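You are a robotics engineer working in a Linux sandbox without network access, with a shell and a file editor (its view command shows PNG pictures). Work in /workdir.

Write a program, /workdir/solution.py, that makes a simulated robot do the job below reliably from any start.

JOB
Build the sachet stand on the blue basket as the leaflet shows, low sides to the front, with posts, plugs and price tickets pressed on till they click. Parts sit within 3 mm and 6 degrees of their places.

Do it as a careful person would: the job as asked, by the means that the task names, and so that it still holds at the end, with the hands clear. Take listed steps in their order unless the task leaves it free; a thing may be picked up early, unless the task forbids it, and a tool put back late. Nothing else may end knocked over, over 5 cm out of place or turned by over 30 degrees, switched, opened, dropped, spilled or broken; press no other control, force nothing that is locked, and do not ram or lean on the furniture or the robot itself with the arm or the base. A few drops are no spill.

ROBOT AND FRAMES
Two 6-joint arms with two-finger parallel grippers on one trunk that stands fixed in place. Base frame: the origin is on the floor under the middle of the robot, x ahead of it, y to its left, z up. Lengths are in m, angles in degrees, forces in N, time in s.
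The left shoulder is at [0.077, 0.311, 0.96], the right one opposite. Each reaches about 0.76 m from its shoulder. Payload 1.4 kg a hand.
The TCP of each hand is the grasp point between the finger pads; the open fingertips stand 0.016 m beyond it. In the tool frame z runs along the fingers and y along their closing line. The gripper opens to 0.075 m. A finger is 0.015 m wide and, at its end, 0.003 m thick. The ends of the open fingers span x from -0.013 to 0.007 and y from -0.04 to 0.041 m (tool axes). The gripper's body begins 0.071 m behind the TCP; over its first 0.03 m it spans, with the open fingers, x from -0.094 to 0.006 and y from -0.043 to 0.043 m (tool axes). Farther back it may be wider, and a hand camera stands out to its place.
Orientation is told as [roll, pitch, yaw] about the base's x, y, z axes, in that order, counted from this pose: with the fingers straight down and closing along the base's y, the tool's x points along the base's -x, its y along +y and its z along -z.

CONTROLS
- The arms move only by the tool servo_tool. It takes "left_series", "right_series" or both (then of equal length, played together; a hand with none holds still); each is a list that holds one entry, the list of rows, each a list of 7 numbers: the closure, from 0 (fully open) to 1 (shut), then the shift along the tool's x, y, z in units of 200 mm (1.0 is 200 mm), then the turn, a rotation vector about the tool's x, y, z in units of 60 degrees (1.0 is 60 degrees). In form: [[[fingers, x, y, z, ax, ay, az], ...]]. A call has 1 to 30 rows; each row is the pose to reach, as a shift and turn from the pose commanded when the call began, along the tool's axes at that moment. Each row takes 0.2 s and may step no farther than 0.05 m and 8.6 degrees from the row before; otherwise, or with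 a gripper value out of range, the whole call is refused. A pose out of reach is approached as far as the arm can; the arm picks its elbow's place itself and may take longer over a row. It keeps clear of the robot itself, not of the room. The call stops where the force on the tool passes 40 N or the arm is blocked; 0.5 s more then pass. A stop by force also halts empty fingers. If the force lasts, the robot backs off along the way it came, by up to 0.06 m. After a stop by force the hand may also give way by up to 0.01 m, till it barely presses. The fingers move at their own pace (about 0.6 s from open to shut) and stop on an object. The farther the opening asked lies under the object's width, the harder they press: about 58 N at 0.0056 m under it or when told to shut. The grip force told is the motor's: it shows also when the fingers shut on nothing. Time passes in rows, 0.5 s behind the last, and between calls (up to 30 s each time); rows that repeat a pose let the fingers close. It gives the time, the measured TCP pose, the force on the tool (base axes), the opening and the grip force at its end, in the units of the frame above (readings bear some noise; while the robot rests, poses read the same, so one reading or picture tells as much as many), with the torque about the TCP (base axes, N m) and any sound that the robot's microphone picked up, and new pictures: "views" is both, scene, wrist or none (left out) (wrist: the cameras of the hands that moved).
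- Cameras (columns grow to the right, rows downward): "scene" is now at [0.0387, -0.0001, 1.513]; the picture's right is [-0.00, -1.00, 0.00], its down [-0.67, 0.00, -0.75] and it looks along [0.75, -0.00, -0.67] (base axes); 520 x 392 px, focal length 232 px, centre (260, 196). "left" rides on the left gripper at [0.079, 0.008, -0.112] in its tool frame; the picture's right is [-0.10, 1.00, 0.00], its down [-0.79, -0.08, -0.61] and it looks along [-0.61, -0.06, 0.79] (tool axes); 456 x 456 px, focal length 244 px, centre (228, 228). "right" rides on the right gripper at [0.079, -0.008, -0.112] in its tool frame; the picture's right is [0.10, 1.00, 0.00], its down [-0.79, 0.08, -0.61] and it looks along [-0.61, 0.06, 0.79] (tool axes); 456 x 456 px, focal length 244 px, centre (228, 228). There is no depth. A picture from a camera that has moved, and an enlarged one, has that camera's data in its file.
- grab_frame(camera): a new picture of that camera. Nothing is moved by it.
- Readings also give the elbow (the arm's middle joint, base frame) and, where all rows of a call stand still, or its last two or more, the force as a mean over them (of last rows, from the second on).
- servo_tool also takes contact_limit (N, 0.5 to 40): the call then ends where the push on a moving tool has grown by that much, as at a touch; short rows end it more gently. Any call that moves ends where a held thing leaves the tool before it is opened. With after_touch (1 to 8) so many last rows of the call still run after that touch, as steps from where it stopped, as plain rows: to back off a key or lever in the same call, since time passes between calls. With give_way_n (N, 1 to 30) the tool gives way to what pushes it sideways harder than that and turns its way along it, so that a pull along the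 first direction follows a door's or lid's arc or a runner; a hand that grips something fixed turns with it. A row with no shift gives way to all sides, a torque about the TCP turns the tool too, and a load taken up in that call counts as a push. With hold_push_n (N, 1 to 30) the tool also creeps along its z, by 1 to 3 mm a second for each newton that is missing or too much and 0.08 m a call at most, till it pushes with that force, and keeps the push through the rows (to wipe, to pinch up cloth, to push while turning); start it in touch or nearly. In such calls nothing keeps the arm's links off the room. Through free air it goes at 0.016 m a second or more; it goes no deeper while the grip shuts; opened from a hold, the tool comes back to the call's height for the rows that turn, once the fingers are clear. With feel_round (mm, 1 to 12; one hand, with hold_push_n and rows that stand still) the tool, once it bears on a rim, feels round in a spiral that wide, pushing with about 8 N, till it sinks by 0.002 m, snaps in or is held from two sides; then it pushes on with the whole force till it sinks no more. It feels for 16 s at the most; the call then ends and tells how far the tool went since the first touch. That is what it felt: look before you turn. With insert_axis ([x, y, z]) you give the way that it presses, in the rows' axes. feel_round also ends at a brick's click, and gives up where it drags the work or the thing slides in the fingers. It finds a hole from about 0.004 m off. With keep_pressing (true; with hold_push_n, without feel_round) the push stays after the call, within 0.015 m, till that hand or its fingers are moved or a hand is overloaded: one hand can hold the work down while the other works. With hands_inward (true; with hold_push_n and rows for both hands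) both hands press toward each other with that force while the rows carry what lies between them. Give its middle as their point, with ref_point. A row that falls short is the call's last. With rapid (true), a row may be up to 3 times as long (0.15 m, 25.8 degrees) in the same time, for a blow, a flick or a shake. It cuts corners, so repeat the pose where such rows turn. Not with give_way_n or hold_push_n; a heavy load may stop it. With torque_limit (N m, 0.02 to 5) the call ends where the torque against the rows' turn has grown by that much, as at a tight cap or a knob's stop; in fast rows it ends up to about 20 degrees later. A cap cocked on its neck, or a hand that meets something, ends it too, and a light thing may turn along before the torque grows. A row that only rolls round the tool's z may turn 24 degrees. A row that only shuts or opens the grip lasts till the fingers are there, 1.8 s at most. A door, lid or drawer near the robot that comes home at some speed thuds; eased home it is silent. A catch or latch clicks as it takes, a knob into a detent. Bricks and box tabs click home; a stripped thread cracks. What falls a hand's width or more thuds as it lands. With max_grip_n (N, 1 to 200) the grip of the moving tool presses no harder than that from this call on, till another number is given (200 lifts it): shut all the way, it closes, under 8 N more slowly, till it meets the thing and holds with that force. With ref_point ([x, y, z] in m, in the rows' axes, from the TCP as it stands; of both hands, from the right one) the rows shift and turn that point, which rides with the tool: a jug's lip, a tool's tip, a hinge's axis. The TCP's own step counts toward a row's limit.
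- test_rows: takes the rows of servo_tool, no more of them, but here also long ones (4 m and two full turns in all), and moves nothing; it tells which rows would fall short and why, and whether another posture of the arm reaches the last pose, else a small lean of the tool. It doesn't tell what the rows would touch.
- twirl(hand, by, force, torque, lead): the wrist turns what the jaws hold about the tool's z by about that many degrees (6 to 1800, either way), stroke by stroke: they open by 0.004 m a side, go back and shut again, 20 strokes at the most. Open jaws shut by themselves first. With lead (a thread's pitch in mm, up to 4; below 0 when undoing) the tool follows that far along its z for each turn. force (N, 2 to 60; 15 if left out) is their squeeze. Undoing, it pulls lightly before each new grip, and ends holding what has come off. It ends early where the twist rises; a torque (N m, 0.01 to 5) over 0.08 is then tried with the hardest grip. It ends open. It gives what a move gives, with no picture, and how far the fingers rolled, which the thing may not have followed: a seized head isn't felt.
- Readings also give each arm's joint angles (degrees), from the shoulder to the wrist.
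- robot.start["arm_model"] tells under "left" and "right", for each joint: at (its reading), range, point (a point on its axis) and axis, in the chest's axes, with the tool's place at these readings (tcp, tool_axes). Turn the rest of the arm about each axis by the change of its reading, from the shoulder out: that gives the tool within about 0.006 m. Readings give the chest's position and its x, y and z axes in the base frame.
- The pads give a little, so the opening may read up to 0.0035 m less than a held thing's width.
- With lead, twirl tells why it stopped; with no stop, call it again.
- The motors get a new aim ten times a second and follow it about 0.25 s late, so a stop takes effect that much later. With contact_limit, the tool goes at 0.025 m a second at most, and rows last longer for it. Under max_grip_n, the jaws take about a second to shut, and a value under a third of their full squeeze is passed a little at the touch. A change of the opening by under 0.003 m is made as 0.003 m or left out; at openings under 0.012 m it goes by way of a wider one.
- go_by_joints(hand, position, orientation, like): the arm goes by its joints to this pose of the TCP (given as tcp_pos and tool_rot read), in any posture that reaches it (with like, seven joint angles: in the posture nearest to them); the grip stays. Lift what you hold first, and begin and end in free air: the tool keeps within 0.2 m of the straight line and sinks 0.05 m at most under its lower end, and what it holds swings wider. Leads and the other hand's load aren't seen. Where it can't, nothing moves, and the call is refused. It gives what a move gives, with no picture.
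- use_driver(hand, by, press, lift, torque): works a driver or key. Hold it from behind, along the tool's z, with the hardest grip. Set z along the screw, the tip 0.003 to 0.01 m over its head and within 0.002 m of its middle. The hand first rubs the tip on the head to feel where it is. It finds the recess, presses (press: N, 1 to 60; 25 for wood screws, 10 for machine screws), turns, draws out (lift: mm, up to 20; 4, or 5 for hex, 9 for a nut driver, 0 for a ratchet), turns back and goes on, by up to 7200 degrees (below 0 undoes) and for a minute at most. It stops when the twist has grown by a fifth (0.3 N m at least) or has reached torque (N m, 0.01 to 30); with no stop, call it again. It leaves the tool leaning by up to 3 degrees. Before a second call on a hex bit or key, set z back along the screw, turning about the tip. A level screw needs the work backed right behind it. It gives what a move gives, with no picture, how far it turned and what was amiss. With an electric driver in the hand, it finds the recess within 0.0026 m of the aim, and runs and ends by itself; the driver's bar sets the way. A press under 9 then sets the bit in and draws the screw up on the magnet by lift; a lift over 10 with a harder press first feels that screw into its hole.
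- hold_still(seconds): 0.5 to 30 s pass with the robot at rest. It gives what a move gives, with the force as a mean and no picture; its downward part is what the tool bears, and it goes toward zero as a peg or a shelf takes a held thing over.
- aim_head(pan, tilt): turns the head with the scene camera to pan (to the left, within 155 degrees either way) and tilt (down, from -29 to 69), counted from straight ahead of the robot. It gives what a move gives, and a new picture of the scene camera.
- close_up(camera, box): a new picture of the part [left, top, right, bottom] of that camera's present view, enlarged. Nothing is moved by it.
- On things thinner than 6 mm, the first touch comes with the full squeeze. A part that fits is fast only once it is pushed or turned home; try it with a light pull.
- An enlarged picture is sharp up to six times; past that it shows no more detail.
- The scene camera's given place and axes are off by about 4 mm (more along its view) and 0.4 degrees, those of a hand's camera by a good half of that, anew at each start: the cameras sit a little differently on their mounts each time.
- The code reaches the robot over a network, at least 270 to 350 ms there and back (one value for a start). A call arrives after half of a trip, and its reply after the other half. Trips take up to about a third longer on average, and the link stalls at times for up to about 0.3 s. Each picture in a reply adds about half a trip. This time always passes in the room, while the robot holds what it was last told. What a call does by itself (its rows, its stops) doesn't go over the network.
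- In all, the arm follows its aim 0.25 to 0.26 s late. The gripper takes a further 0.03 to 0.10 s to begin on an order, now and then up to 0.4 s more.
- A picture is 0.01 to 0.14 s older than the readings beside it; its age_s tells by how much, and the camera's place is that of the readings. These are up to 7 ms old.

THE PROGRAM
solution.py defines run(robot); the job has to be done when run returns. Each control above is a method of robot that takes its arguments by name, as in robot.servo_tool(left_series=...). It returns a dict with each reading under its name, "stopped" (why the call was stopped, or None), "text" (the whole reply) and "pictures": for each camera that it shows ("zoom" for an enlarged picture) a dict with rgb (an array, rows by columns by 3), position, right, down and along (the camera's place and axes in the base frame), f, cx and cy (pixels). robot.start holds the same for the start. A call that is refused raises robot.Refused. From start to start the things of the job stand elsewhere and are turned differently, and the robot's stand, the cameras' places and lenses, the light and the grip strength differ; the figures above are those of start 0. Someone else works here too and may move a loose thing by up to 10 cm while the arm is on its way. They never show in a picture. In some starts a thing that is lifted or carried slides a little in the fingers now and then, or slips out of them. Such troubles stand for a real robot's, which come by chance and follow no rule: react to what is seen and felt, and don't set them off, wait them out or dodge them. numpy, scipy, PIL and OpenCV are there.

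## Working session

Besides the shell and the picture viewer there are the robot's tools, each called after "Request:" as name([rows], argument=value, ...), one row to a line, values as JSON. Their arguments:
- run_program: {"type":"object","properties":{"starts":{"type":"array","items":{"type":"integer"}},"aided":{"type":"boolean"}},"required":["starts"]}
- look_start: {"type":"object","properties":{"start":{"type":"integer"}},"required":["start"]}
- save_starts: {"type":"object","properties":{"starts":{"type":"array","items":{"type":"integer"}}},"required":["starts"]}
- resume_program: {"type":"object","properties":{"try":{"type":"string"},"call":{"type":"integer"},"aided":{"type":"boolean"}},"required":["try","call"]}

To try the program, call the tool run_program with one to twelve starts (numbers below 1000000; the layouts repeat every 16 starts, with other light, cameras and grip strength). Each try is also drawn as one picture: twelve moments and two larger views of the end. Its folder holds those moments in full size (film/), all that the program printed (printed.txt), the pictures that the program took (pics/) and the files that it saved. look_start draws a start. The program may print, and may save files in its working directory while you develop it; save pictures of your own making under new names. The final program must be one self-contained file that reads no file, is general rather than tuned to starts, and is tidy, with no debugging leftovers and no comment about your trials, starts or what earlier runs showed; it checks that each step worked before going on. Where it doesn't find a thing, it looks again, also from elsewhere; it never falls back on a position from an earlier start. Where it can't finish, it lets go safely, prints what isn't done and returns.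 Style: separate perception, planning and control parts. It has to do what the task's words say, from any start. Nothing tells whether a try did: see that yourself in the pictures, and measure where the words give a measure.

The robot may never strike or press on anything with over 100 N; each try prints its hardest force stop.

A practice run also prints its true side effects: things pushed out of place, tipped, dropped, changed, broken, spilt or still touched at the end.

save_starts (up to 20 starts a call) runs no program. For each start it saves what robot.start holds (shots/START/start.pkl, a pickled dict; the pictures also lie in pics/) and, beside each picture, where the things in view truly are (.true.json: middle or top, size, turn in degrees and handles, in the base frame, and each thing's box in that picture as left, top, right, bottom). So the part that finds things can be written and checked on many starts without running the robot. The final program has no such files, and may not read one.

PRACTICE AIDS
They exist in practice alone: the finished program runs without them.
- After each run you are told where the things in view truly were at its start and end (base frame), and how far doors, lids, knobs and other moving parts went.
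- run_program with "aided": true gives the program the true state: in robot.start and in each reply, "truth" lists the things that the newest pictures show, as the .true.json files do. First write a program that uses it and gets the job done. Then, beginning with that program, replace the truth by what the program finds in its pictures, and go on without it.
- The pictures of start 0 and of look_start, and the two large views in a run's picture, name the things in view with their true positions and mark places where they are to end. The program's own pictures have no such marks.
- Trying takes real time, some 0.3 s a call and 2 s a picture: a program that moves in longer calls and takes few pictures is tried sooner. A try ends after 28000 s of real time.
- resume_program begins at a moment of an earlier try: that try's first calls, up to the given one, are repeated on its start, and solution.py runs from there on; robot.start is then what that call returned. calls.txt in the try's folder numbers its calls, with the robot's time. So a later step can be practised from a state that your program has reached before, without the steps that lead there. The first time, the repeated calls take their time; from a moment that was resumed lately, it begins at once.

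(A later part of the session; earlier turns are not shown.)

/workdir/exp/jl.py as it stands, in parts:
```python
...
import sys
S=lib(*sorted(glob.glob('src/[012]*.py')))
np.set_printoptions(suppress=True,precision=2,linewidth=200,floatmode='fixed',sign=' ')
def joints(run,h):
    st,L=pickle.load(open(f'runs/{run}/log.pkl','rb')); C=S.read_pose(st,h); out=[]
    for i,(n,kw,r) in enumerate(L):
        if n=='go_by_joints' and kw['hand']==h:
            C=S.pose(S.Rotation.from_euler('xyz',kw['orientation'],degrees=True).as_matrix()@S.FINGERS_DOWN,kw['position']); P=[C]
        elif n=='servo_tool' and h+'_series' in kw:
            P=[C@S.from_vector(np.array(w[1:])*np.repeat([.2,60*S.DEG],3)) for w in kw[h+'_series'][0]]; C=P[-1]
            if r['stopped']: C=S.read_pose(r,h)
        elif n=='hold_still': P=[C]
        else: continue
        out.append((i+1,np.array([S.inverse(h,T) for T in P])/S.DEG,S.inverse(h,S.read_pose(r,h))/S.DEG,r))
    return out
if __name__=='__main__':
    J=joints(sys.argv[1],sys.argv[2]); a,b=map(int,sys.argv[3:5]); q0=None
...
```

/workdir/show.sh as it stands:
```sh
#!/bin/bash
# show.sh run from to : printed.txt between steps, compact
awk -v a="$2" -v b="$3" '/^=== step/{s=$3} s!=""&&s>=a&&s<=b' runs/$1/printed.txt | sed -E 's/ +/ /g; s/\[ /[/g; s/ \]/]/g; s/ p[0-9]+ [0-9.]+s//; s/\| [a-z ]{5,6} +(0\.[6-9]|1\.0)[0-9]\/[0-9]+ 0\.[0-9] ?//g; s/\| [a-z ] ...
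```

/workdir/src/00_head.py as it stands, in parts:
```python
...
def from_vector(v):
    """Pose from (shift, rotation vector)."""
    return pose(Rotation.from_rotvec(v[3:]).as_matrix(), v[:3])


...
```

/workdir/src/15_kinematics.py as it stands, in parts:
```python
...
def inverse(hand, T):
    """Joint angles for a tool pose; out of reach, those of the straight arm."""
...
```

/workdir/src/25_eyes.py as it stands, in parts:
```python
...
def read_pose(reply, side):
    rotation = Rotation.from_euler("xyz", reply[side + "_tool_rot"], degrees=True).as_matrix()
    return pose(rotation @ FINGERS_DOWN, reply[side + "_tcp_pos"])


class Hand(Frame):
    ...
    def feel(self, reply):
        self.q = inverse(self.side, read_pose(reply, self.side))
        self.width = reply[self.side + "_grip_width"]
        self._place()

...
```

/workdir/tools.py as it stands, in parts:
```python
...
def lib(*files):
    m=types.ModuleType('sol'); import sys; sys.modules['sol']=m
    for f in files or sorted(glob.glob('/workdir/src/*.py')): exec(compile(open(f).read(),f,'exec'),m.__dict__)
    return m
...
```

Request:
run_program(starts=[0,3,4,10,12,14])

```text
start 0: the program ran to its end; ended at 444 s after 144 calls; force stops 0; side effects: stand divider is still touched; picture: runs/012_start0/film.png
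truly, at the start (base frame, m): blue basket middle [0.635, -0.045, 0.762], turned -97.0 degrees; red basket middle [0.733, 0.218, 0.762], turned -117.0 degrees; basket divider middle [0.526, -0.256, 0.774], turned -94.0 degrees; green basket middle [0.692, -0.35, 0.762], turned -92.0 degrees; basket divider middle [0.523, -0.296, 0.774], turned -94.0 degrees; header sign middle [0.769, -0.043, 0.781], turned -90.0 degrees; blue price ticket middle [0.491, -0.106, 0.769], turned -96.0 degrees; blue post middle [0.488, 0.304, 0.788], turned -87.0 degrees; blue post middle [0.49, 0.264, 0.788], turned -87.0 degrees; blue post middle [0.492, 0.224, 0.788], turned -87.0 degrees; blue post middle [0.494, 0.184, 0.788], turned -87.0 degrees; red price ticket middle [0.503, 0.01, 0.769], turned -96.0 degrees; red post middle [0.532, 0.306, 0.788], turned -87.0 degrees; red post middle [0.534, 0.266, 0.788], turned -87.0 degrees; red post middle [0.536, 0.226, 0.788], turned -87.0 degrees; red post middle [0.538, 0.186, 0.788], turned -87.0 degrees
truly, at the end (base frame, m): blue basket middle [0.634, -0.045, 0.762], turned -97.0 degrees; red basket middle [0.733, 0.218, 0.762], turned -117.0 degrees; green basket middle [0.692, -0.35, 0.762], turned -92.0 degrees; basket divider middle [0.639, -0.041, 0.81], turned -97.0 degrees; header sign middle [0.769, -0.043, 0.781], turned -90.0 degrees; blue price ticket middle [0.58, 0.007, 0.773], turned -97.0 degrees; blue post middle [0.488, 0.304, 0.788], turned -87.0 degrees; blue post middle [0.49, 0.264, 0.788], turned -87.0 degrees; blue post middle [0.492, 0.224, 0.788], turned -87.0 degrees; blue post middle [0.494, 0.184, 0.788], turned -87.0 degrees; red price ticket middle [0.503, 0.01, 0.769], turned -96.0 degrees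; red post middle [0.532, 0.306, 0.788], turned -87.0 degrees; red post middle [0.534, 0.266, 0.788], turned -87.0 degrees; red post middle [0.536, 0.226, 0.788], turned -87.0 degrees; red post middle [0.538, 0.186, 0.788], turned -87.0 degrees; green price ticket middle [0.497, -0.048, 0.769], turned -96.0 degrees

start 3: the program ran to its end; ended at 1843 s after 784 calls; force stops 0; side effects: none; picture: runs/012_start3/film.png
truly, at the start (base frame, m): blue basket middle [0.593, -0.05, 0.762], turned -83.0 degrees; basket divider middle [0.479, -0.209, 0.774], turned -89.0 degrees; red basket middle [0.685, 0.211, 0.762], turned -81.0 degrees; basket divider middle [0.48, -0.249, 0.774], turned -89.0 degrees; green basket middle [0.651, -0.351, 0.762], turned -84.0 degrees; basket divider middle [0.48, -0.289, 0.774], turned -89.0 degrees; header sign middle [0.759, -0.108, 0.781], turned -84.0 degrees; blue price ticket middle [0.466, -0.133, 0.769], turned -89.0 degrees; blue post middle [0.435, 0.239, 0.788], turned -66.0 degrees; blue post middle [0.451, 0.203, 0.788], turned -66.0 degrees; blue post middle [0.468, 0.166, 0.788], turned -66.0 degrees; blue post middle [0.484, 0.13, 0.788], turned -66.0 degrees; red price ticket middle [0.463, -0.017, 0.769], turned -89.0 degrees; red post middle [0.476, 0.257, 0.788], turned -66.0 degrees; red post middle [0.492, 0.221, 0.788], turned -66.0 degrees; red post middle [0.508, 0.184, 0.788], turned -66.0 degrees
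truly, at the end (base frame, m): blue basket middle [0.597, -0.05, 0.762], turned -81.0 degrees; basket divider middle [0.596, -0.051, 0.97], turned -81.0 degrees; red basket middle [0.597, -0.05, 0.862], turned -81.0 degrees; basket divider middle [0.597, -0.05, 0.87], turned -81.0 degrees; green basket middle [0.597, -0.051, 0.962], turned -81.0 degrees; basket divider middle [0.598, -0.049, 0.77], turned -81.0 degrees; header sign middle [0.656, -0.042, 1.004], turned -81.0 degrees; blue price ticket middle [0.531, -0.014, 0.773], turned -81.0 degrees; blue post middle [0.524, 0.035, 0.812], turned -91.0 degrees; blue post middle [0.643, 0.053, 0.812], turned -101.0 degrees; blue post middle [0.552, -0.153, 0.812], turned -103.0 degrees; blue post middle [0.671, -0.135, 0.812], turned -91.0 degrees; red price ticket middle [0.531, -0.015, 0.873], turned -81.0 degrees; red post middle [0.524, 0.035, 0.912], turned -90.0 degrees; red post middle [0.642, 0.052, 0.912], turned -101.0 degrees; red post middle [0.552, -0.153, 0.912], turned -89.0 degrees

start 4: the program ran to its end; ended at 435 s after 148 calls; force stops 0; side effects: stand divider is still touched; picture: runs/012_start4/film.png
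truly, at the start (base frame, m): blue basket middle [0.602, -0.068, 0.762], turned -90.0 degrees; basket divider middle [0.498, -0.239, 0.774], turned -77.0 degrees; red basket middle [0.762, 0.247, 0.762], turned -105.0 degrees; basket divider middle [0.507, -0.278, 0.774], turned -77.0 degrees; green basket middle [0.684, -0.358, 0.762], turned -99.0 degrees; basket divider middle [0.517, -0.317, 0.774], turned -77.0 degrees; header sign middle [0.784, -0.083, 0.781], turned -107.0 degrees; blue price ticket middle [0.495, -0.142, 0.769], turned -89.0 degrees; blue post middle [0.469, 0.209, 0.788], turned -93.0 degrees; blue post middle [0.467, 0.169, 0.788], turned -93.0 degrees; blue post middle [0.465, 0.129, 0.788], turned -93.0 degrees; blue post middle [0.463, 0.089, 0.788], turned -93.0 degrees; red price ticket middle [0.493, -0.026, 0.769], turned -89.0 degrees; red post middle [0.513, 0.206, 0.788], turned -93.0 degrees; red post middle [0.511, 0.166, 0.788], turned -93.0 degrees; red post middle [0.509, 0.126, 0.788], turned -93.0 degrees
truly, at the end (base frame, m): blue basket middle [0.648, -0.052, 0.762], turned -87.0 degrees; basket divider middle [0.498, -0.239, 0.774], turned -77.0 degrees; red basket middle [0.762, 0.247, 0.762], turned -105.0 degrees; basket divider middle [0.507, -0.278, 0.774], turned -77.0 degrees; green basket middle [0.684, -0.358, 0.762], turned -99.0 degrees; basket divider middle [0.624, -0.059, 0.795], turned -87.0 degrees; header sign middle [0.784, -0.083, 0.781], turned -107.0 degrees; blue price ticket middle [0.585, -0.01, 0.773], turned -87.0 degrees; blue post middle [0.469, 0.209, 0.788], turned -93.0 degrees; blue post middle [0.467, 0.169, 0.788], turned -93.0 degrees; blue post middle [0.465, 0.129, 0.788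], turned -93.0 degrees; blue post middle [0.463, 0.089, 0.788], turned -93.0 degrees; red price ticket middle [0.493, -0.026, 0.769], turned -89.0 degrees; red post middle [0.513, 0.206, 0.788], turned -93.0 degrees; red post middle [0.511, 0.166, 0.788], turned -93.0 degrees; red post middle [0.509, 0.126, 0.788], turned -93.0 degrees

start 10: the program ran to its end; ended at 400 s after 130 calls; force stops 0; side effects: stand divider is still touched; picture: runs/012_start10/film.png
truly, at the start (base frame, m): blue basket middle [0.62, -0.071, 0.762], turned -89.0 degrees; basket divider middle [0.467, -0.243, 0.774], turned -92.0 degrees; red basket middle [0.682, 0.211, 0.762], turned -106.0 degrees; basket divider middle [0.465, -0.283, 0.774], turned -92.0 degrees; green basket middle [0.646, -0.35, 0.762], turned -93.0 degrees; basket divider middle [0.464, -0.323, 0.774], turned -92.0 degrees; header sign middle [0.789, -0.093, 0.781], turned -61.0 degrees; blue price ticket middle [0.46, -0.087, 0.769], turned -93.0 degrees; blue post middle [0.491, 0.224, 0.788], turned -99.0 degrees; blue post middle [0.484, 0.185, 0.788], turned -99.0 degrees; blue post middle [0.478, 0.145, 0.788], turned -99.0 degrees; blue post middle [0.472, 0.106, 0.788], turned -99.0 degrees; red price ticket middle [0.467, 0.029, 0.769], turned -93.0 degrees; red post middle [0.534, 0.217, 0.788], turned -99.0 degrees; red post middle [0.528, 0.178, 0.788], turned -99.0 degrees; red post middle [0.522, 0.138, 0.788], turned -99.0 degrees
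truly, at the end (base frame, m): blue basket middle [0.62, -0.071, 0.762], turned -89.0 degrees; basket divider middle [0.467, -0.243, 0.774], turned -92.0 degrees; red basket middle [0.682, 0.211, 0.762], turned -106.0 degrees; green basket middle [0.646, -0.35, 0.762], turned -93.0 degrees; basket divider middle [0.609, -0.078, 0.793], turned -88.0 degrees; header sign middle [0.789, -0.093, 0.781], turned -61.0 degrees; blue price ticket middle [0.559, -0.027, 0.773], turned -89.0 degrees; blue post middle [0.491, 0.224, 0.788], turned -99.0 degrees; blue post middle [0.484, 0.185, 0.788], turned -99.0 degrees; blue post middle [0.478, 0.145, 0.788], turned -99.0 degrees; blue post middle [0.472, 0.106, 0.788], turned -99.0 degrees; red price ticket middle [0.466, 0.029, 0.769], turned -93.0 degrees; red post middle [0.534, 0.217, 0.788], turned -99.0 degrees; red post middle [0.528, 0.178, 0.788], turned -99.0 degrees; red post middle [0.522, 0.138, 0.788], turned -99.0 degrees; red post middle [0.515, 0.099, 0.788], turned -99.0 degrees

start 12: the program ran to its end; ended at 944 s after 382 calls; force stops 0; side effects: none; picture: runs/012_start12/film.png
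truly, at the start (base frame, m): blue basket middle [0.601, -0.056, 0.762], turned -93.0 degrees; basket divider middle [0.527, -0.209, 0.774], turned -93.0 degrees; red basket middle [0.72, 0.207, 0.762], turned -81.0 degrees; green basket middle [0.677, -0.363, 0.762], turned -93.0 degrees; basket divider middle [0.523, -0.289, 0.774], turned -93.0 degrees; header sign middle [0.782, -0.077, 0.781], turned -82.0 degrees; blue price ticket middle [0.449, -0.092, 0.769], turned -92.0 degrees; blue post middle [0.451, 0.221, 0.788], turned -77.0 degrees; blue post middle [0.46, 0.182, 0.788], turned -77.0 degrees; blue post middle [0.47, 0.143, 0.788], turned -77.0 degrees; blue post middle [0.479, 0.104, 0.788], turned -77.0 degrees; red price ticket middle [0.453, 0.023, 0.769], turned -92.0 degrees; red post middle [0.494, 0.231, 0.788], turned -77.0 degrees; red post middle [0.503, 0.192, 0.788], turned -77.0 degrees; red post middle [0.512, 0.153, 0.788], turned -77.0 degrees; red post middle [0.522, 0.114, 0.788], turned -77.0 degrees
truly, at the end (base frame, m): blue basket middle [0.597, -0.057, 0.762], turned -92.0 degrees; basket divider middle [0.528, -0.208, 0.774], turned -93.0 degrees; red basket middle [0.596, -0.057, 0.862], turned -92.0 degrees; basket divider middle [0.525, -0.248, 0.774], turned -93.0 degrees; green basket middle [0.677, -0.363, 0.762], turned -93.0 degrees; basket divider middle [0.597, -0.057, 0.77], turned -92.0 degrees; header sign middle [0.782, -0.077, 0.781], turned -82.0 degrees; blue price ticket middle [0.538, -0.01, 0.773], turned -92.0 degrees; blue post middle [0.54, 0.04, 0.812], turned -93.0 degrees; blue post middle [0.533, -0.15, 0.812], turned -103.0 degrees; blue post middle [0.653, -0.155, 0.812], turned -102.0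 degrees; red price ticket middle [0.546, -0.007, 0.861], turned -94.0 degrees; red post middle [0.495, 0.232, 0.788], turned -77.0 degrees; red post middle [0.504, 0.193, 0.788], turned -77.0 degrees; red post middle [0.513, 0.154, 0.788], turned -77.0 degrees; red post middle [0.522, 0.115, 0.788], turned -77.0 degrees

start 14: the program ran to its end; ended at 408 s after 144 calls; force stops 0; side effects: none; picture: runs/012_start14/film.png
truly, at the start (base frame, m): blue basket middle [0.617, -0.063, 0.762], turned -78.0 degrees; basket divider middle [0.491, -0.244, 0.774], turned -95.0 degrees; red basket middle [0.698, 0.215, 0.762], turned -101.0 degrees; basket divider middle [0.488, -0.284, 0.774], turned -95.0 degrees; green basket middle [0.672, -0.355, 0.762], turned -96.0 degrees; basket divider middle [0.484, -0.324, 0.774], turned -95.0 degrees; header sign middle [0.771, -0.046, 0.781], turned -88.0 degrees; blue price ticket middle [0.467, -0.076, 0.769], turned -94.0 degrees; blue post middle [0.487, 0.252, 0.788], turned -111.0 degrees; blue post middle [0.473, 0.215, 0.788], turned -111.0 degrees; blue post middle [0.459, 0.178, 0.788], turned -111.0 degrees; blue post middle [0.445, 0.14, 0.788], turned -111.0 degrees; red price ticket middle [0.475, 0.04, 0.769], turned -94.0 degrees; red post middle [0.528, 0.237, 0.788], turned -111.0 degrees; red post middle [0.514, 0.199, 0.788], turned -111.0 degrees; red post middle [0.5, 0.162, 0.788], turned -111.0 degrees
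truly, at the end (base frame, m): blue basket middle [0.58, -0.074, 0.762], turned -75.0 degrees; basket divider middle [0.491, -0.244, 0.774], turned -95.0 degrees; red basket middle [0.698, 0.215, 0.762], turned -101.0 degrees; basket divider middle [0.488, -0.284, 0.774], turned -95.0 degrees; green basket middle [0.672, -0.355, 0.762], turned -96.0 degrees; basket divider middle [0.484, -0.324, 0.774], turned -95.0 degrees; header sign middle [0.771, -0.046, 0.781], turned -88.0 degrees; blue price ticket middle [0.548, -0.038, 0.749], turned -76.0 degrees; blue post middle [0.487, 0.252, 0.788], turned -111.0 degrees; blue post middle [0.473, 0.215, 0.788], turned -111.0 degrees; blue post middle [0.459, 0.178, 0.788], turned -111.0 degrees; blue post middle [0.445, 0.14, 0.788], turned -111.0 degrees; red price ticket middle [0.463, 0.038, 0.769], turned -91.0 degrees; red post middle [0.528, 0.237, 0.788], turned -111.0 degrees; red post middle [0.514, 0.199, 0.788], turned -111.0 degrees; red post middle [0.5, 0.162, 0.788], turned -111.0 degrees
```

```bash
cd /workdir; for s in 0 3 4 10 12 14; do echo "--- $s"; grep -E "again|!!|Trouble:|Error|^calls|survey" runs/012_start$s/printed.txt | grep -v "heard: snap" | cut -c1-200 | head -20; done
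```

```text
--- 0
   survey: missing []
the divider rack is not where it was; looking again
   survey: missing []
the divider rack is not where it was; looking again
   survey: missing []
the divider rack is not where it was; looking again
   survey: missing []
the divider rack is not where it was; looking again
   survey: missing []
<run_path>.Trouble: the divider rack is not where it was
calls 144 pics 50 real 549 s cpu 66                                                                                                                                                                     
--- 3
   survey: missing []
the green ticket did not go in; looking again
   survey: missing []
   survey: missing []
calls 784 pics 258 real 2278 s cpu 210                                                                                                                                                                  
--- 4
   survey: missing []
the divider rack is not where it was; looking again
   survey: missing []
the white divider did not go in; looking again
   survey: missing []
the divider rack is not where it was; looking again
   survey: missing []
the divider rack is not where it was; looking again
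   survey: missing []
<run_path>.Trouble: the divider rack is not where it was
calls 148 pics 52 real 607 s cpu 71                                                                                                                                                                     
--- 10
   survey: missing []
the divider rack is not where it was; looking again
   survey: missing []
the divider rack is not where it was; looking again
   survey: missing []
the divider rack is not where it was; looking again
   survey: missing []
the divider rack is not where it was; looking again
   survey: missing []
<run_path>.Trouble: the divider rack is not where it was
calls 130 pics 50 real 536 s cpu 68                                                                                                                                                                     
--- 12
   survey: missing []
the red ticket is not where it was; looking again
   survey: missing []
the red ticket is not where it was; looking again
   survey: missing []
the red ticket is not where it was; looking again
   survey: missing []
the red ticket is not where it was; looking again
   survey: missing []
<run_path>.Trouble: the red ticket is not where it was
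calls 382 pics 124 real 1082 s cpu 116                                                                                                                                                                  
--- 14
   survey: missing []
the blue ticket is not where it was; looking again
   survey: missing []
the blue basket is not where it was; looking again
   survey: missing []
the blue ticket is not where it was; looking again
   survey: missing []
the blue ticket is not where it was; looking again
   survey: missing []
<run_path>.Trouble: the blue ticket is not where it was
calls 144 pics 48 real 475 s cpu 68                                                                                                                                                                     
```

View /workdir/runs/012_start3/film.png

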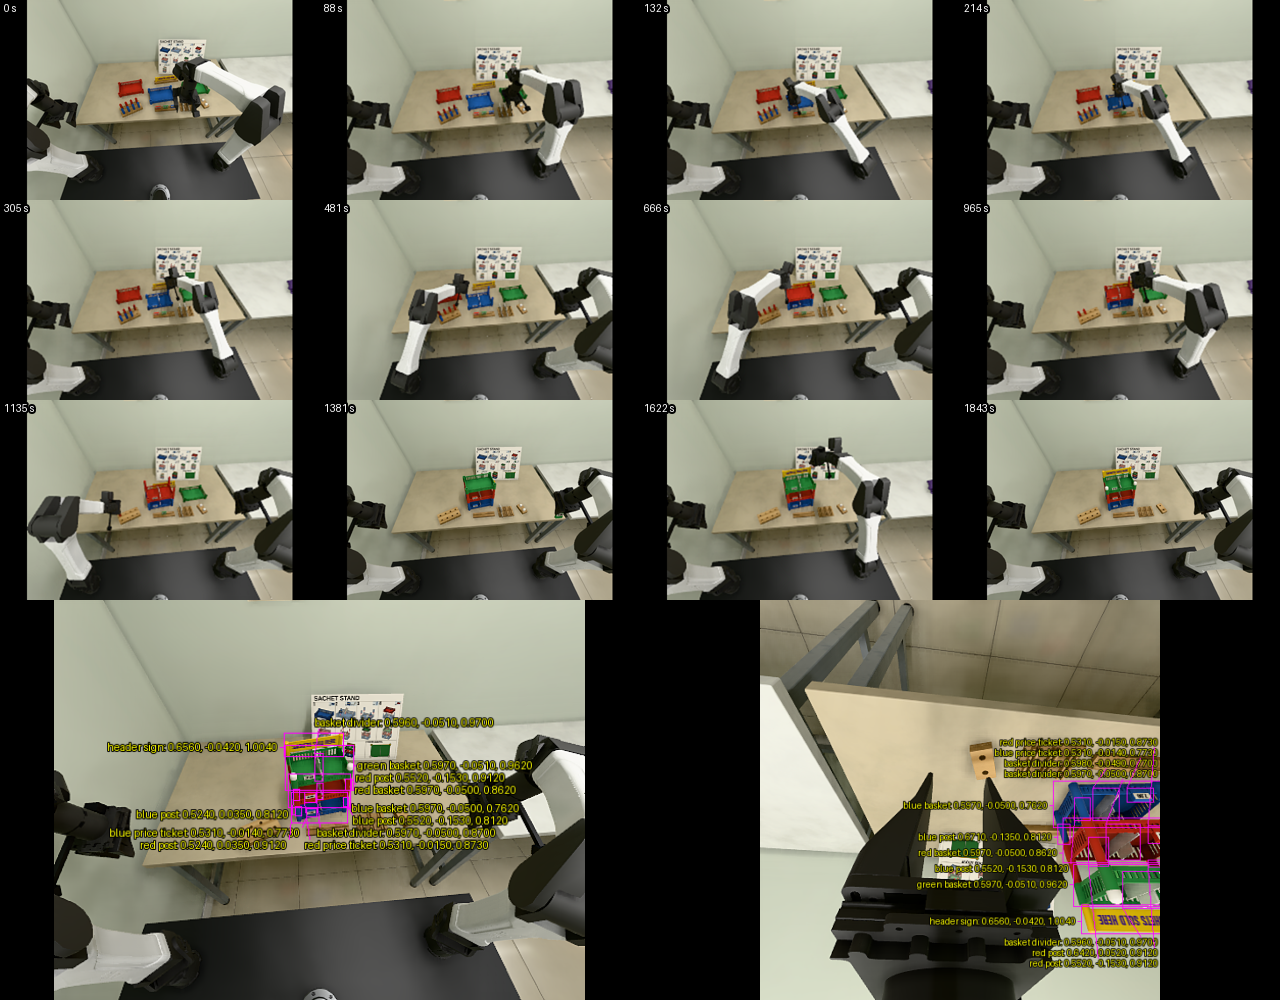

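```bash
cd /workdir && ./show.sh 012_start0 1 1 | head -24; echo; ./show.sh 012_start4 1 1 | grep -vE "^ fit... c[0-9]+ [0-9./]+ *(\|[^|]*)?$" | head -60
```

```text
=== step 1 white divider call 65 time 189.0 cpu 50
 hold right white divider tilt 44 hd 0 [-3 0 48] q [2 31 120 -15 5 5]
 fit024 c72 0.84/620 | right [1.1 0 0.1][0.1 0.2 -0.1] | green 0.94/133 1.1 
 settle 2 [-0.3 -0.4 -1.3] [0.2 0.2 0.2]
 fit025 c76 0.77/612 | right [0 -0.1 -0.2][0.1 0.1 0] | blue b 0.42/24 0.2 
 settle 3 [-0.7 0.4 -1.3] [0.2 0.4 -0.1]
 width 0.002
 fit026 c81 0.77/571 | right [1.2 0 0.3][0.1 0.1 0] | blue b 0.29/17 0.2 | green 0.75/75 1.2 | grip [-1.4 0.1 -0.5][0.2 -0.6 0.1] 0.86/43
 fit027 c86 0.84/1326 | right [-0.5 -0.1 0.4][-0.2 0 -0.1] | green 0.84/257 1.9 | grip [0 0 -0.9][0.2 -0.2 0.1] 0.81/107
 fit028 c89 0.84/459 | right [1.3 -1.5 3.8][0.2 0.2 -0.4] | grip [0 0.1 0.2][0.1 -0.3 0] 0.81/72
 fit029 c92 0.77/1300 | right [-0.6 -0.5 0.5][-0.1 0 -0.1] | divide 0.18/126 0.2 | grip [0 0 0.4][0 0.2 0.1] 0.77/71
the divider rack is not where it was; looking again
 fit030 c98 0.96/84 
 fit031 c98 0.99/68 
 fit032 c98 0.97/65 
 fit033 c98 0.85/95 
 fit034 c98 0.97/188 
 fit035 c98 0.94/97 
 fit036 c98 0.93/92 
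 fit037 c98 0.72/25 
 survey: missing []
=== step 1 white divider call 98 time 282.2 cpu 56
 fit039 c102 0.80/466 | right [0.3 0.1 0.2][0 0.1 0] | grip [0 0 0.2][-0.1 0.1 0] 0.69/70
 fit040 c105 0.76/1318 | right [-0.3 2.1 -1.1][-0.2 0 -0.2] | divide 0.18/135 0.3 | grip [0 0 0.4][0 0.4 0] 0.63/73

=== step 1 white divider call 62 time 169.3 cpu 52
 hold right white divider tilt 32 hd 0 [-3 0 48] q [-5 32 110 3 -11 -15]
 fit026 c66 0.94/825 | right [-2.5 0.7 -1.2][-0.1 -0.4 0.2] | header 0.94/72 1.0 
 settle 2 [-0.2 0.5 -0.4] [-0.4 -0.2 -0.1]
 settle 1 [-0.2 -0.6 -0.4] [-0.2 0.3 0.2]
 width 0.0019
 fit028 c73 0.91/780 | right [0.2 -0.1 0.2][0 0 0] | grip [-0.2 0.2 0][0 -0.7 0.4] 0.95/42
 fit029 c78 0.91/1769 | right [0.7 -0.2 0.7][0 0.1 -0.1] | grip [0.1 0.1 -0.6][0.2 0.4 -0.3] 0.93/135
 fit030 c81 0.89/524 | right [1 2.2 -0.5][-0.1 -0.1 -0.3] | grip [0 -0.1 0.2][-0.1 -0.4 0.2] 0.81/69
 fit031 c84 0.84/1657 | right [0 0.4 -0.6][0 -0.1 -0.1] | divide 0.40/189 0.1 | grip [0 0 0.1][0 0.2 -0.1] 0.82/90
the divider rack is not where it was; looking again
 survey: missing []
=== step 1 white divider call 89 time 243.4 cpu 58
 fit041 c93 0.91/539 | right [0.4 -1.4 0.5][0.1 0.1 0.2] | grip [0 -0.1 0][0 0 0.1] 0.90/69
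 fit042 c96 0.85/1611 | right [-1 -1.1 -0.4][0 -0.1 0.1] | red ba 0.99/89 1.0 | divide 0.46/157 0.2 | grip [0 0.1 0.1][0 0.1 -0.1] 0.83/90
 seen c96 [6.1 1.6 39.5] [-1 -0.4 -0.2] F 
 settle 9 [8.7 3.7 7.6] [-0.9 -2.5 0.7]
 settle c105 [10.7 4.7 36.8] [-2.5 -1.1 -0.1] F [1.5 1.6 3.5]
 shift c106 [15.4 7 35.9] [-3.5 -1.7 -0.2] F [1.4 0.3 5.2]
the white divider did not go in; looking again
 survey: missing []
=== step 1 white divider call 115 time 315.3 cpu 63
 fit053 c119 0.88/517 | right [11.5 0.6 2.4][-0.1 1.1 0.1] | blue b 0.87/319 4.2 | red ba 0.94/53 2.0 | green 0.90/21 2.1 | header 0.71/55 1.7 | grip [0 0 0.2][0 -0.3 0] 0.99/69
 seen c119 [-36.2 -9.3 24.7] [2.3 0.5 -0.1] F 
 fit054 c122 0.83/1486 | right [-1.6 -0.6 -5.1][-0.3 -1 -0.3] | blue b 0.85/553 3.8 | red ba 0.96/110 1.9 | green 0.94/32 1.6 | header 0.90/139 1.9 | divide 0.09/89 0.2 | grip [0.1 0 -0.1][-0.1 0.4 0] 0.89/118
the divider rack is not where it was; looking again
 survey: missing []
=== step 1 white divider call 128 time 364.9 cpu 67
 fit064 c132 0.90/564 | right [-0.5 0.1 -0.8][-0.1 -0.3 0] | red ba 0.98/52 1.2 | header 0.85/105 1.5 | grip [0 0 0][0 0 0.1] 0.84/70
 fit065 c135 0.83/1498 | right [3 -0.3 -1.9][0 0.1 -0.1] | blue b 0.86/560 3.7 | red ba 0.97/105 2.6 | green 0.91/33 2.2 | header 0.84/126 2.7 | divide 0.04/92 0.8 | grip [-0.1 0 -0.4][-0.1 1.2 0] 0.94/113
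the divider rack is not where it was; looking again
 survey: missing []
=== step 1 white divider call 141 time 411.7 cpu 70
 fit075 c145 0.88/514 | right [-2 -3.3 0.4][0.5 -0.4 0] | red ba 0.93/45 1.0 | grip [-0.2 0 -0.2][0 1.1 0.1] 0.93/69
 fit076 c148 0.83/1499 | right [3.1 1.3 -3.1][-0.3 0.1 0] | blue b 0.86/551 3.1 | red ba 0.96/106 3.1 | green 0.93/46 2.4 | header 0.84/123 2.7 | divide 0.00/81 0.0 | grip [0.1 0 -0.3][-0.1 0.3 -0.1] 0.93/103
Traceback (most recent call last):
 File "solution.py" line 1619 in run
 try: _job(_Rec(robot))
 ~~~~^^^^^^^^^^^^^
 File "solution.py" line 1570 in run
 builder.build()
 ~~~~~~~~~~~~~^^
 File "solution.py" line 1412 in build
 self.insist(self.mount part self.bench.baskets[bearer] shift_mm(*at))
 ~~~~~~~~~~~^^^^^^^^^^^^^^^^^^^^^^^^^^^^^^^^^^^^^^^^^^^^^^^^^^^^^^^^^^^^^
 File "solution.py" line 1425 in insist
 action(*arguments)
 ~~~~~~^^^^^^^^^^^^
 File "solution.py" line 1656 in _mount
 return _mount0(s part bearer seat *a **k)
 File "solution.py" line 1448 in mount
 self.place(part.root part bearer seat @ self.seat_turn)
 ~~~~~~~~~~^^^^^^^^^^^^^^^^^^^^^^^^^^^^^^^^^^^^^^^^^^^^^^^^
 File "solution.py" line 1530 in place
 eyes.look(hand self.close_views(hand part) [part] {hand.grip: self.FRESH_GRIP} search=False)
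 ~~~~~~~~~^^^^^^^^^^^^^^^^^^^^^^^^^^^^^^^^^^^^^^^^^^^^^^^^^^^^^^^^^^^^^^^^^^^^^^^^^^^^^^^^^^^^^^^^
 File "solution.py" line 1660 in _look
 _snap('fit%03d' % (_D['n'] + 1)); r = _look0(s *a **k); _say('seen'); return r
 ~~~~~~^^^^^^^^^^^^
 File "solution.py" line 986 in look
```

```bash
cd /workdir && ./show.sh 012_start14 0 0 | grep -vE "^ fit... c[0-9]+ [0-9./]+ *(\|[^|]*)?$" | head -50; echo; ./show.sh 012_start12 6 7 | grep -vE "^ fit... c[0-9]+ [0-9./]+ *(\|[^|]*)?$" | head -60
```

```text
=== step 0 blue ticket call 19 time 85.4 cpu 43
 hold right blue ticket tilt 28 hd 0 [-4 0 36] q [32 44 91 26 18 32]
 settle 3 [-0.5 -0.6 -1.7] [0.1 -0.1 0.2]
 settle 1 [0.1 -1.1 -0.9] [0.2 0 0.3]
 width 0.037
 fit018 c30 0.86/540 | right [0.4 0.7 -0.3][0 0 -0.2] | grip [-0.8 0 -0.1][-0.2 1 0.2] 0.69/62
 fit019 c36 0.84/1775 | right [0.3 -0.1 0][0.1 0.1 0] | header 0.89/70 1.2 | ticket 0.80/754 1.0 | grip [0.1 0 -0.1][0 -0.2 0] 0.87/253
 fit020 c38 0.82/576 | right [-2.9 0.1 4][0 0 -0.1] | header 0.73/75 1.1 | grip [-0.6 0 0.9][-0.1 1.3 -0.2] 0.67/67
 seen c38 [5.4 -0.2 36.7] [1.5 0.1 0.1] F 
 fit021 c42 0.86/1774 | right [0.5 -2.1 -1.2][0 0.2 0.1] | red ba 0.99/180 1.0 | grip [0.7 -0.1 -0.9][-0.2 -1.5 0.1] 0.76/273
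 seen c42 [-2.2 -3 23.4] [-1 0.2 -0.1] F 
 settle 2 [0.1 -0.8 -0.5] [0.1 -0.1 0.2]
 settle c44 [-0.1 -0.8 16.6] [-0.1 0 -0.2] F [-6.2 -4.4 0.3]
 shift c45 [0.2 -0.8 15] [-0.2 0 -0.1] F [1.7 0.1 5.9]
 shift c46 [4.5 1 14.4] [-1.2 -0.3 -0.2] F [-3.1 -1.6 8.8]
 shift c47 [5 1 -9.5] [-0.8 -0.1 -0.3] F [4.9 1.8 3.1]
 fit022 c48 0.80/516 | right [-0.9 0.7 -0.5][-0.1 -0.2 -0.1] | blue b 0.85/187 1.2 | grip [-0.1 0 -0.1][0 0 0] 0.50/22
 seen c48 [7.1 2 -8.5] [-1 -0.1 -0.4] F 
 bear 4 c49 [8.1 1.8 -10.8] [-1.4 -0.1 -0.4] F [-1.5 -0.1 4.6]
 bear 7 c50 [7.8 1.2 -11] [-1.1 -0.1 -0.5] F [-0.3 -0.2 8.3]
 bear 10 c51 [7.1 1 -11.5] [-0.8 -0.1 -0.4] F [0.8 -0.1 12.2]
 bear 13 c52 [6.1 0.7 -12.3] [-0.6 -0.1 -0.5] F [0.8 0.7 14.3]
 bear 16 c53 [4.8 0.4 -13.3] [-0.4 0 -0.4] F [2.6 1.6 18.1]
 bear 18 c54 [2.8 -1.4 -14.9] [-0.1 0.1 -0.5] F [1.4 1.1 19.8]
 bear 20 c55 [2.4 -2.1 -15.5] [0 0.2 -0.5] F [1.7 1.1 19.8]
 bear 22 c56 [1.6 -2.1 -15.9] [0.4 0.3 -0.6] F [-2.5 -1.1 22.8]
 bear 24 c57 [1.1 -2 -16.3] [0.4 0.3 -0.6] F [1.8 1.7 25.1]
 bear 0 c58 [8.5 2.9 -10.1] [-1.4 -0.2 -0.5] F [-2.3 -1.1 1.9]
 fingers c60 [10.9 3 -7.8] [-1.7 -0.4 -0.5] F [-1.8 -1.1 0.6]
 shift c61 [0 0 0] [0 0 0] F [1.2 1.2 -2.0]
 fit023 c64 0.75/1556 | right [0.3 -0.2 1.5][0 0.1 0.1] | blue t 0.20/276 4.1
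the blue ticket is not where it was; looking again
 survey: missing []
=== step 0 blue ticket call 69 time 201.4 cpu 52
 hold right blue ticket tilt 28 hd 0 [-4 0 36] q [30 62 56 40 10 16]
 fingers c70 [0 0 0] [0 0 0] F [2.6 0.1 1.1]
 fit033 c73 0.81/564 | right [0.2 -1.2 1.7][0 0.1 0.2] | blue b 0.80/260 1.1 | ticket 0.78/145 1.0
 seen c73 [0 0 0] [0 0 0] F 
 settle 1 [-1 -0.4 -1] [0.1 0.3 0]
 settle c74 [0 0 0] [0 0 0] F [2.8 1.2 0.4]
 seen c76 [0 0 0] [0 0 0] F 
 settle 3 [-0.2 0.5 -1] [0.1 0.2 0.1]
 settle c79 [0 0 0] [0 0 0] F [-1.2 -1.8 -1.2]
 width 0.0367
 fingers c80 [0 0 0] [0 0 0] F [0.4 0.5 0.9]
 fit035 c81 0.81/547 | right [0.4 0.1 0.2][0 0 0] | grip [0.8 0 0.6][0 0 0] 0.20/41
 seen c81 [-1 0.9 -1.3] [0 0 0] F 
 fit036 c87 0.86/1831 | right [-0.4 -0.2 1.6][0 0.1 0] | grip [-4.6 0 12.5][-0.2 0.7 0.3] 0.85/282
 seen c87 [9.1 1.1 32.3] [1 -0.2 -0.2] F 
 fit037 c89 0.83/643 | right [0.5 0.6 -1.1][0 0.1 -0.1] | blue b 0.89/204 1.0 | grip [0.3 0 -0.6][-0.1 0.3 -0.1] 0.72/61

=== step 6 red basket call 264 time 628.3 cpu 91
 hold left red basket tilt 48 hd 0 [-4 95 38] q [-2 65 61 6 -7 -5]
 settle 2 [-0.1 -1.7 -1.6] [0 -0.1 0.2]
 settle 3 [1.3 -0.2 1.7] [0.1 -0.1 0]
 width 0.0026
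 fit065 c276 0.80/165 | left [0 0 0][0 0 0] | grip [-1 0 -1.5][-0.4 -0.1 -0.1] 0.80/165
 fit066 c281 0.82/725 | left [2 0.7 0.7][0 0.2 0.1] | grip [0.2 -0.2 -0.2][-0.2 0 0] 0.80/397
 fit067 c283 0.72/249 | left [0.2 1.5 1.2][-0.4 -0.1 0.1] | grip [0 0.1 -0.1][-0.1 0 0] 0.77/165
 seen c283 [-1 3.9 32.8] [0.6 -1 0.6] F 
 fit068 c286 0.79/1168 | left [-1.3 -0.2 -0.6][0.1 -0.2 0.1] | divide 0.83/224 1.0 | grip [0.1 -0.1 0.1][0.1 0 0] 0.85/401
 seen c286 [-3.3 2.4 13.6] [0.8 -0.6 0] F 
 settle 2 [-0.1 0.9 -0.3] [-0.2 0.4 0]
 settle c288 [-0.1 1 14.4] [0.4 -0.2 0.1] F [-0.6 0.1 -1.7]
 shift c289 [-0.4 0.5 5.1] [0.3 -0.2 0] F [0.9 -0.8 0.2]
 shift c290 [-0.8 1 1] [0.5 -0.1 0.2] F [0.8 -1.1 1.4]
 fingers c292 [-1.1 1.6 0.2] [0.6 -0.2 0.2] F [4.0 -2.2 1.8]
 shift c293 [0 0 0] [0 0 0] F [-0.2 0.8 -1.5]
 seen c295 [-0.7 0.2 0.3] [-0.1 0 0.1] F 
 shift c296 [-0.7 0.2 0.3] [-0.1 0 0.1] F [-0.3 1.0 -2.1]
=== step 7 red ticket call 296 time 695.2 cpu 96
 hold left red ticket tilt 36 hd 0 [-5 0 35] q [-40 40 101 9 -21 -31]
 settle 1 [-0.3 0.3 0] [-0.3 0 -0.1]
 settle 3 [1.1 -0.6 0.5] [0 0.1 0.1]
 width 0.0371
 fit072 c307 0.83/635 | left [0.7 -0.2 0.2][0 0.1 0.1] | divide 0.72/39 1.1 | grip [-1.7 0 0.1][-0.1 2.4 0.1] 0.80/83
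 fit073 c313 0.79/1729 | left [0.4 -0.5 -0.8][0.1 0.1 0] | divide 0.74/53 1.3 | grip [0.6 -0.2 -0.9][-0.4 -0.6 -0.2] 0.71/290
 fit074 c315 0.77/453 | left [-1.2 -0.6 -2][0.1 -0.1 -0.1] | grip [0.2 0 -0.3][-0.1 0.2 0] 0.68/78
 seen c315 [-0.7 -1.6 42.7] [0.2 0.1 -0.1] F 
 fit075 c319 0.80/1460 | left [1 -0.9 0.7][0 0.1 0.1] | grip [-0.1 -0.1 0.2][-0.6 -0.5 -0.3] 0.77/307
 seen c319 [-1.3 0 19.5] [0.2 -0.6 0.4] F 
 settle 3 [0.2 -0.4 0.8] [0.2 -0.1 0.2]
 settle c322 [0.3 -0.4 17.8] [-0.1 0.1 -0.3] F [-2.3 2.8 -1.6]
 shift c323 [1.6 -0.5 14] [-0.3 0.2 -0.3] F [-1.4 -1.2 5.9]
 shift c324 [4.6 -1.4 4.6] [-1.1 0.5 -0.2] F [-1.0 0.0 2.8]
 fit076 c325 0.76/502 | left [-1.2 0.5 -0.8][-0.1 -0.2 0] | divide 0.00/3 0.0 | grip [0 0 -0.1][0 0.1 0] 0.80/60
 seen c325 [5 -0.7 6.1] [-1.2 0.4 -0.2] F 
 bear 4 c326 [0.5 1.3 -8.4] [0.4 -0.4 -0.3] F [1.5 -0.6 2.8]
 bear 7 c327 [0.6 1.3 -10.4] [0.4 -0.3 -0.2] F [0.0 1.0 4.1]
 bear 10 c328 [-0.1 1 -12.1] [0.7 -0.1 -0.1] F [-1.5 1.8 7.1]
 bear 13 c329 [-1.6 0.6 -13.7] [1.1 0 0] F [3.0 -2.7 12.1]
 bear 16 c330 [-2.1 1.4 -14.6] [1.3 -0.1 -0.1] F [4.2 -2.5 15.2]
 bear 18 c331 [-2.7 1.3 -15.3] [1.3 -0.2 -0.1] F [-0.4 -1.2 14.9]
 bear 20 c332 [-2.9 1.2 -16.2] [1.5 -0.3 -0.1] F [1.2 0.4 17.5]
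 bear 22 c333 [-4.6 1.9 -18.4] [1.9 -0.5 -0.2] F [0.5 -1.5 19.4]
 bear 24 c334 [-4.7 2.1 -19.2] [2.1 -0.7 -0.1] F [-0.6 0.7 19.9]
 bear 0 c335 [2 0.7 -9] [0.1 -0.2 0.1] F [-1.5 1.3 -1.5]
 fingers c337 [1.9 1.7 -9] [0.2 -0.2 0.2] F [0.3 -0.4 0.3]
 shift c338 [0 0 0] [0 0 0] F [-0.5 0.4 -2.1]
 fit077 c341 0.68/1449 | left [0.6 1.4 1.5][-0.2 0.1 -0.2] | blue b 0.66/1319 3.3 | divide 0.00/3 0.0 | red ti 0.32/330 2.8
the red ticket is not where it was; looking again
 survey: missing []
=== step 7 red ticket call 346 time 808.1 cpu 107
 hold left red ticket tilt 36 hd 0 [-5 0 35] q [-36 51 55 42 -18 -26]
 fingers c347 [0 0 0] [0 0 0] F [0.5 0.0 0.4]
 fit086 c351 0.67/396 | left [-1.3 1.5 0.8][-0.1 -0.1 -0.2] | blue b 0.68/384 2.6 | divide 0.20/5 0.1
the red ticket is not where it was; looking again
 survey: missing []
=== step 7 red ticket call 357 time 847.6 cpu 110
 hold left red ticket tilt 36 hd 0 [-5 0 35] q [-36 51 55 42 -18 -26]
 fingers c358 [0 0 0] [0 0 0] F [3.5 0.8 1.6]
```

```bash
cd /workdir && cat exp/jl.py; cat > exp/j2.py <<'EOF'
from tools import *
import sys
np.set_printoptions(suppress=True,precision=2,linewidth=200)
S=lib(*sorted(glob.glob('src/[012]*.py')))
def jlog(run,h):
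    st,log=pickle.load(open(f'runs/{run}/log.pkl','rb')); C=S.read_pose(st,h); out=[]
    for n,(name,kw,r) in enumerate(log):
        U=None
        if name=='servo_tool' and h+'_series' in kw:
            rows=kw[h+'_series'][0]; Ts=[C@S.from_vector(np.array(x[1:])*np.repeat([.2,60*S.DEG],3)) for x in rows]
            U=np.array([S.inverse(h,T) for T in [C]+Ts]); C=Ts[-1]
        elif name=='go_by_joints' and kw['hand']==h:
            C=S.read_pose({h+'_tool_rot':kw['orientation'],h+'_tcp_pos':kw['position']},h); U=np.array([S.inverse(h,C)]*2); out=[] if len(out)<3 else out
        if U is not None: out.append(dict(n=n+1,U=U/S.DEG,q=S.inverse(h,S.read_pose(r,h))/S.DEG,w=r[h+'_grip_width'],F=np.array(r[h+'_force']),t=r['time']))
    return out
if __name__=='__main__':
  for run in sys.argv[1:]:
    for h in S.HANDS:
        L=jlog(run,h); 
        if len(L)<20: continue
        dq=np.array([b['q']-a['q'] for a,b in zip(L,L[1:])]); lead=np.array([b['U'][-1]-b['q'] for b in L[1:]]); F=np.array([b['F'][2] for b in L[1:]]); F0=np.array([b['F'][2] for b in L[:-1]]); nr=np.array([len(b['U']) for b in L[1:]])
        ok=(F<3.5)&(F0<3.5)&(np.abs(dq).max(1)<12)
        o=[]
        for j in range(6):
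            o.append(' '.join('%+.2f~%.2f'%(np.median(v),np.std(v)) if len(v) else '-' for v in [lead[ok&(s*dq[:,j]>0.15),j] for s in(1,-1)]))
        print(run[4:],h[0],' | '.join(o))
EOF
./py exp/j2.py 012_start{0,3,4,10,12,14} 011_start11
```

```text
from tools import *
import sys
S=lib(*sorted(glob.glob('src/[012]*.py')))
np.set_printoptions(suppress=True,precision=2,linewidth=200,floatmode='fixed',sign=' ')
def joints(run,h):
    st,L=pickle.load(open(f'runs/{run}/log.pkl','rb')); C=S.read_pose(st,h); out=[]
    for i,(n,kw,r) in enumerate(L):
        if n=='go_by_joints' and kw['hand']==h:
            C=S.pose(S.Rotation.from_euler('xyz',kw['orientation'],degrees=True).as_matrix()@S.FINGERS_DOWN,kw['position']); P=[C]
        elif n=='servo_tool' and h+'_series' in kw:
            P=[C@S.from_vector(np.array(w[1:])*np.repeat([.2,60*S.DEG],3)) for w in kw[h+'_series'][0]]; C=P[-1]
            if r['stopped']: C=S.read_pose(r,h)
        elif n=='hold_still': P=[C]
        else: continue
        out.append((i+1,np.array([S.inverse(h,T) for T in P])/S.DEG,S.inverse(h,S.read_pose(r,h))/S.DEG,r))
    return out
if __name__=='__main__':
    J=joints(sys.argv[1],sys.argv[2]); a,b=map(int,sys.argv[3:5]); q0=None
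    for i,c,q,r in J:
        if a<=i<=b:
            if q0 is None: q0=q; print(q0)
            print(i,len(c),'cmd',c[-1]-q0,'q',q-q0,'lead',c[-1]-q,r[sys.argv[2]+'_force'])
start0 l +0.16~0.16 -0.21~0.03 | +0.85~0.15 -1.19~0.32 | +0.06~0.39 -0.32~0.39 | +0.30~0.35 -0.27~0.39 | +0.38~0.16 -0.49~0.10 | +0.32~0.16 -0.12~0.12
start0 r +0.20~0.05 -0.14~0.17 | +0.65~0.73 -0.84~0.30 | +0.44~0.38 -0.66~1.50 | +0.80~0.67 -0.55~0.85 | +0.27~0.22 -0.36~0.27 | +0.35~0.16 -0.48~0.24
start3 l +0.10~0.10 -0.17~0.10 | +0.60~0.33 -1.06~0.51 | +0.67~0.42 -0.50~0.60 | +0.20~0.62 -0.77~0.57 | +0.40~0.15 -0.40~0.14 | +0.22~0.23 -0.29~0.19
start3 r +0.23~0.13 -0.04~0.12 | +0.79~0.27 -1.25~0.53 | +0.69~0.40 -0.34~0.53 | +0.33~0.60 -0.88~0.56 | +0.41~0.23 -0.34~0.29 | +0.27~0.25 -0.23~0.21
start4 r +0.22~0.09 -0.14~0.10 | +0.77~0.90 -1.10~0.86 | +0.55~1.78 -0.52~1.73 | +0.75~0.80 -0.55~1.24 | +0.46~0.23 -0.48~0.15 | +0.36~0.09 -0.44~0.20
start10 r +0.22~0.12 -0.17~0.06 | +0.75~0.68 -1.06~0.44 | +0.29~1.70 -0.83~0.37 | +0.81~0.41 -0.41~1.02 | +0.32~0.15 -0.29~0.19 | +0.26~0.13 -0.16~0.08
start12 l +0.10~0.08 -0.14~0.14 | +0.78~0.28 -1.19~0.38 | +0.48~0.35 -0.43~0.45 | +0.41~0.53 -0.80~0.49 | +0.37~0.22 -0.43~0.26 | +0.24~0.13 -0.21~0.18
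start12 r +0.20~0.08 -0.18~0.08 | +0.84~0.15 -1.32~0.27 | +0.46~0.24 -0.49~0.40 | +0.63~0.41 -0.68~0.29 | +0.69~0.25 -0.60~0.21 | +0.30~0.13 -0.41~0.14
start14 r +0.20~0.06 -0.08~0.16 | +0.95~0.19 -1.25~0.23 | +0.38~0.39 -0.65~0.48 | +0.68~0.32 -0.44~0.42 | +0.52~0.24 -0.18~0.35 | +0.44~0.18 -0.23~0.25
start11 r +0.22~0.11 -0.09~0.63 | +1.00~5.39 -0.93~8.53 | -0.02~5.98 -0.64~4.80 | +0.56~15.99 -0.07~15.90 | +0.13~8.78 -1.09~9.22 | +0.38~0.27 -0.19~3.93
```

View /workdir/runs/012_start0/fit029.jpg

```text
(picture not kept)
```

```bash
cd /workdir && cat exp/ba.py; ls runs/012_start14/pics | head -30 | tr '\n' ' '; cat runs/012_start14/pics/012_*.json | head -c 600; du -sh runs; df -h /workdir | tail -1
```

```text
from tools import *
S=lib(*sorted(glob.glob('src/[012]0*.py'))); F=S.Frame; box,lathe=S.box,S.lathe
def locate(solids,pts):
    """linear weights: point = f(solids)"""
    best=np.full(len(pts),1e9); info=np.zeros((len(pts),6))
    for k,s in enumerate(solids):
        if not s.traced: continue
        if isinstance(s,S.Round):
            (c0,r0),(c1,r1)=s.rings; t=np.clip((pts[:,2]-c0[2])/(c1[2]-c0[2]),0,1); u=S.unit(pts[:,:2]-c0[:2])
            q=c0+t[:,None]*(c1-c0)+np.c_[u,0*t]*(r0+t*(r1-r0))[:,None]; d=np.linalg.norm(q-pts,axis=1); m=d<best-1e-9
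            best[m]=d[m]; info[m]=np.c_[0*t+k,0*t,0*t,t,u][m]
        else:
            for i,j in s.edges:
                a,b=s.corners[i],s.corners[j]; t=np.clip((pts-a)@(b-a)/((b-a)@(b-a)),0,1); d=np.linalg.norm(a+t[:,None]*(b-a)-pts,axis=1); m=d<best-1e-9
                best[m]=d[m]; info[m]=np.c_[0*t+k,0*t+i,0*t+j,t,0*t,0*t][m]
    return info
def rebuild(solids,info):
    out=np.zeros((len(info),3))
    for k in np.unique(info[:,0]).astype(int):
        m=info[:,0]==k; s=solids[k]; t=info[m,3:4]
        if isinstance(s,S.Round):
            (c0,r0),(c1,r1)=s.rings; out[m]=c0+t*(c1-c0)+np.c_[info[m,4:6],0*t]*(r0+t*(r1-r0))
        else: out[m]=s.corners[info[m,1].astype(int)]*(1-t)+t*s.corners[info[m,2].astype(int)]
    return out
def adjust(P,makers,jobs,loose,spans=(8,5,3,2.5),psig=1.5):
    """makers: body->fn(P); jobs: (view,bodies,scene)"""
    names=list(P); P0=dict(P); fit=S.Fit([],[],[],loose)
    for span in spans:
        cache={}
        for b,mk in makers.items():
            b.solids=mk(P); used=set()
            class D(dict):
                def __getitem__(s,k): used.add(k); return P[k]
            mk(D()); cache[b]={n:mk({**P,n:P[n]+0.01}) for n in used}
        Js=[];O=[];M=[];FL=[];G=[]
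        for v,bodies,scene in jobs:
            for b in bodies:
                e=S.Edges(v,b,scene)
                if not len(e): continue
                o,m=e.candidates(span); Jp=np.zeros((len(e),len(names)))
                if b in cache:
                    info=locate(b.solids,e.points); u0=v.project(S.apply(b.world,rebuild(b.solids,info)))[0]
                    for n,sol in cache[b].items(): Jp[:,names.index(n)]=((v.project(S.apply(b.world,rebuild(sol,info)))[0]-u0)*e.across).sum(1)/0.01
                Js.append(np.c_[np.einsum('ni,nij->nj',e.across,e.motion(fit.frames)),Jp]);O.append(o);M.append(m);G.append(e)
        J=np.vstack(Js);O=np.vstack(O);M=np.vstack(M)
        from scipy.linalg import block_diag
        K=block_diag(np.linalg.inv(fit.prior),np.eye(len(names))/psig**2); off=np.r_[fit._offset(),[P[n]-P0[n] for n in names]]; ch=0*off
        for w in np.geomspace(span/2,.3,10):
            sg=np.hypot(w,.5); miss=(O-(J@ch)[:,None])/sg; be=M*np.exp(-.5*miss**2); t=be.sum(1); we=t/(t+.15)/(2*sg)**2; wa=(be*O).sum(1)/(t+1e-12)
            I=J.T@(we[:,None]*J)+K; ch=np.linalg.solve(I,J.T@(we*wa)-K@off)
        fit._move(ch[:-len(names)])
        for n,c in zip(names,ch[-len(names):]): P[n]+=c
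        hits=((abs(miss)<2.2)&(M>.08)).any(1); print(span,len(J),hits.mean(),np.sqrt(np.average((wa-J@ch)**2,weights=we)))
    sd=np.sqrt(np.diag(np.linalg.inv(I)))[-len(names):]
    print(' '.join('%s=%.1f%s'%(n,P[n],'?' if s>.4 else '') for n,s in zip(names,sd)))
    for b,mk in makers.items(): b.solids=mk(P)
    fit.matches=list(zip(G,np.split(hits,np.cumsum([len(e) for e in G])[:-1])))
    return fit
000_left.json 000_left.png 000_right.json 000_right.png 000_scene.json 000_scene.png 007_scene.json 007_scene.png 008_zoom.json 008_zoom.png 009_zoom.json 009_zoom.png 010_zoom.json 010_zoom.png 012_zoom.json 012_zoom.png 013_zoom.json 013_zoom.png 018_left.json 018_left.png 025_right.json 025_right.png 030_right.json 030_right.png 036_right.json 036_right.png 040_right.json 040_right.png 045_right.json 045_right.png {"position": [0.0295, -0.0065, 1.4983], "right": [-0.085, -0.9964, 0.0], "down": [-0.7864, 0.0671, -0.6141], "along": [0.6118, -0.0522, -0.7892], "f": 906.8, "cx": -4.0, "cy": 256.0, "age_s": 0.047}538M	runs
/dev/vda        252G  2.0G   80G   3% /
```

View /workdir/runs/012_start14/fit021.jpg

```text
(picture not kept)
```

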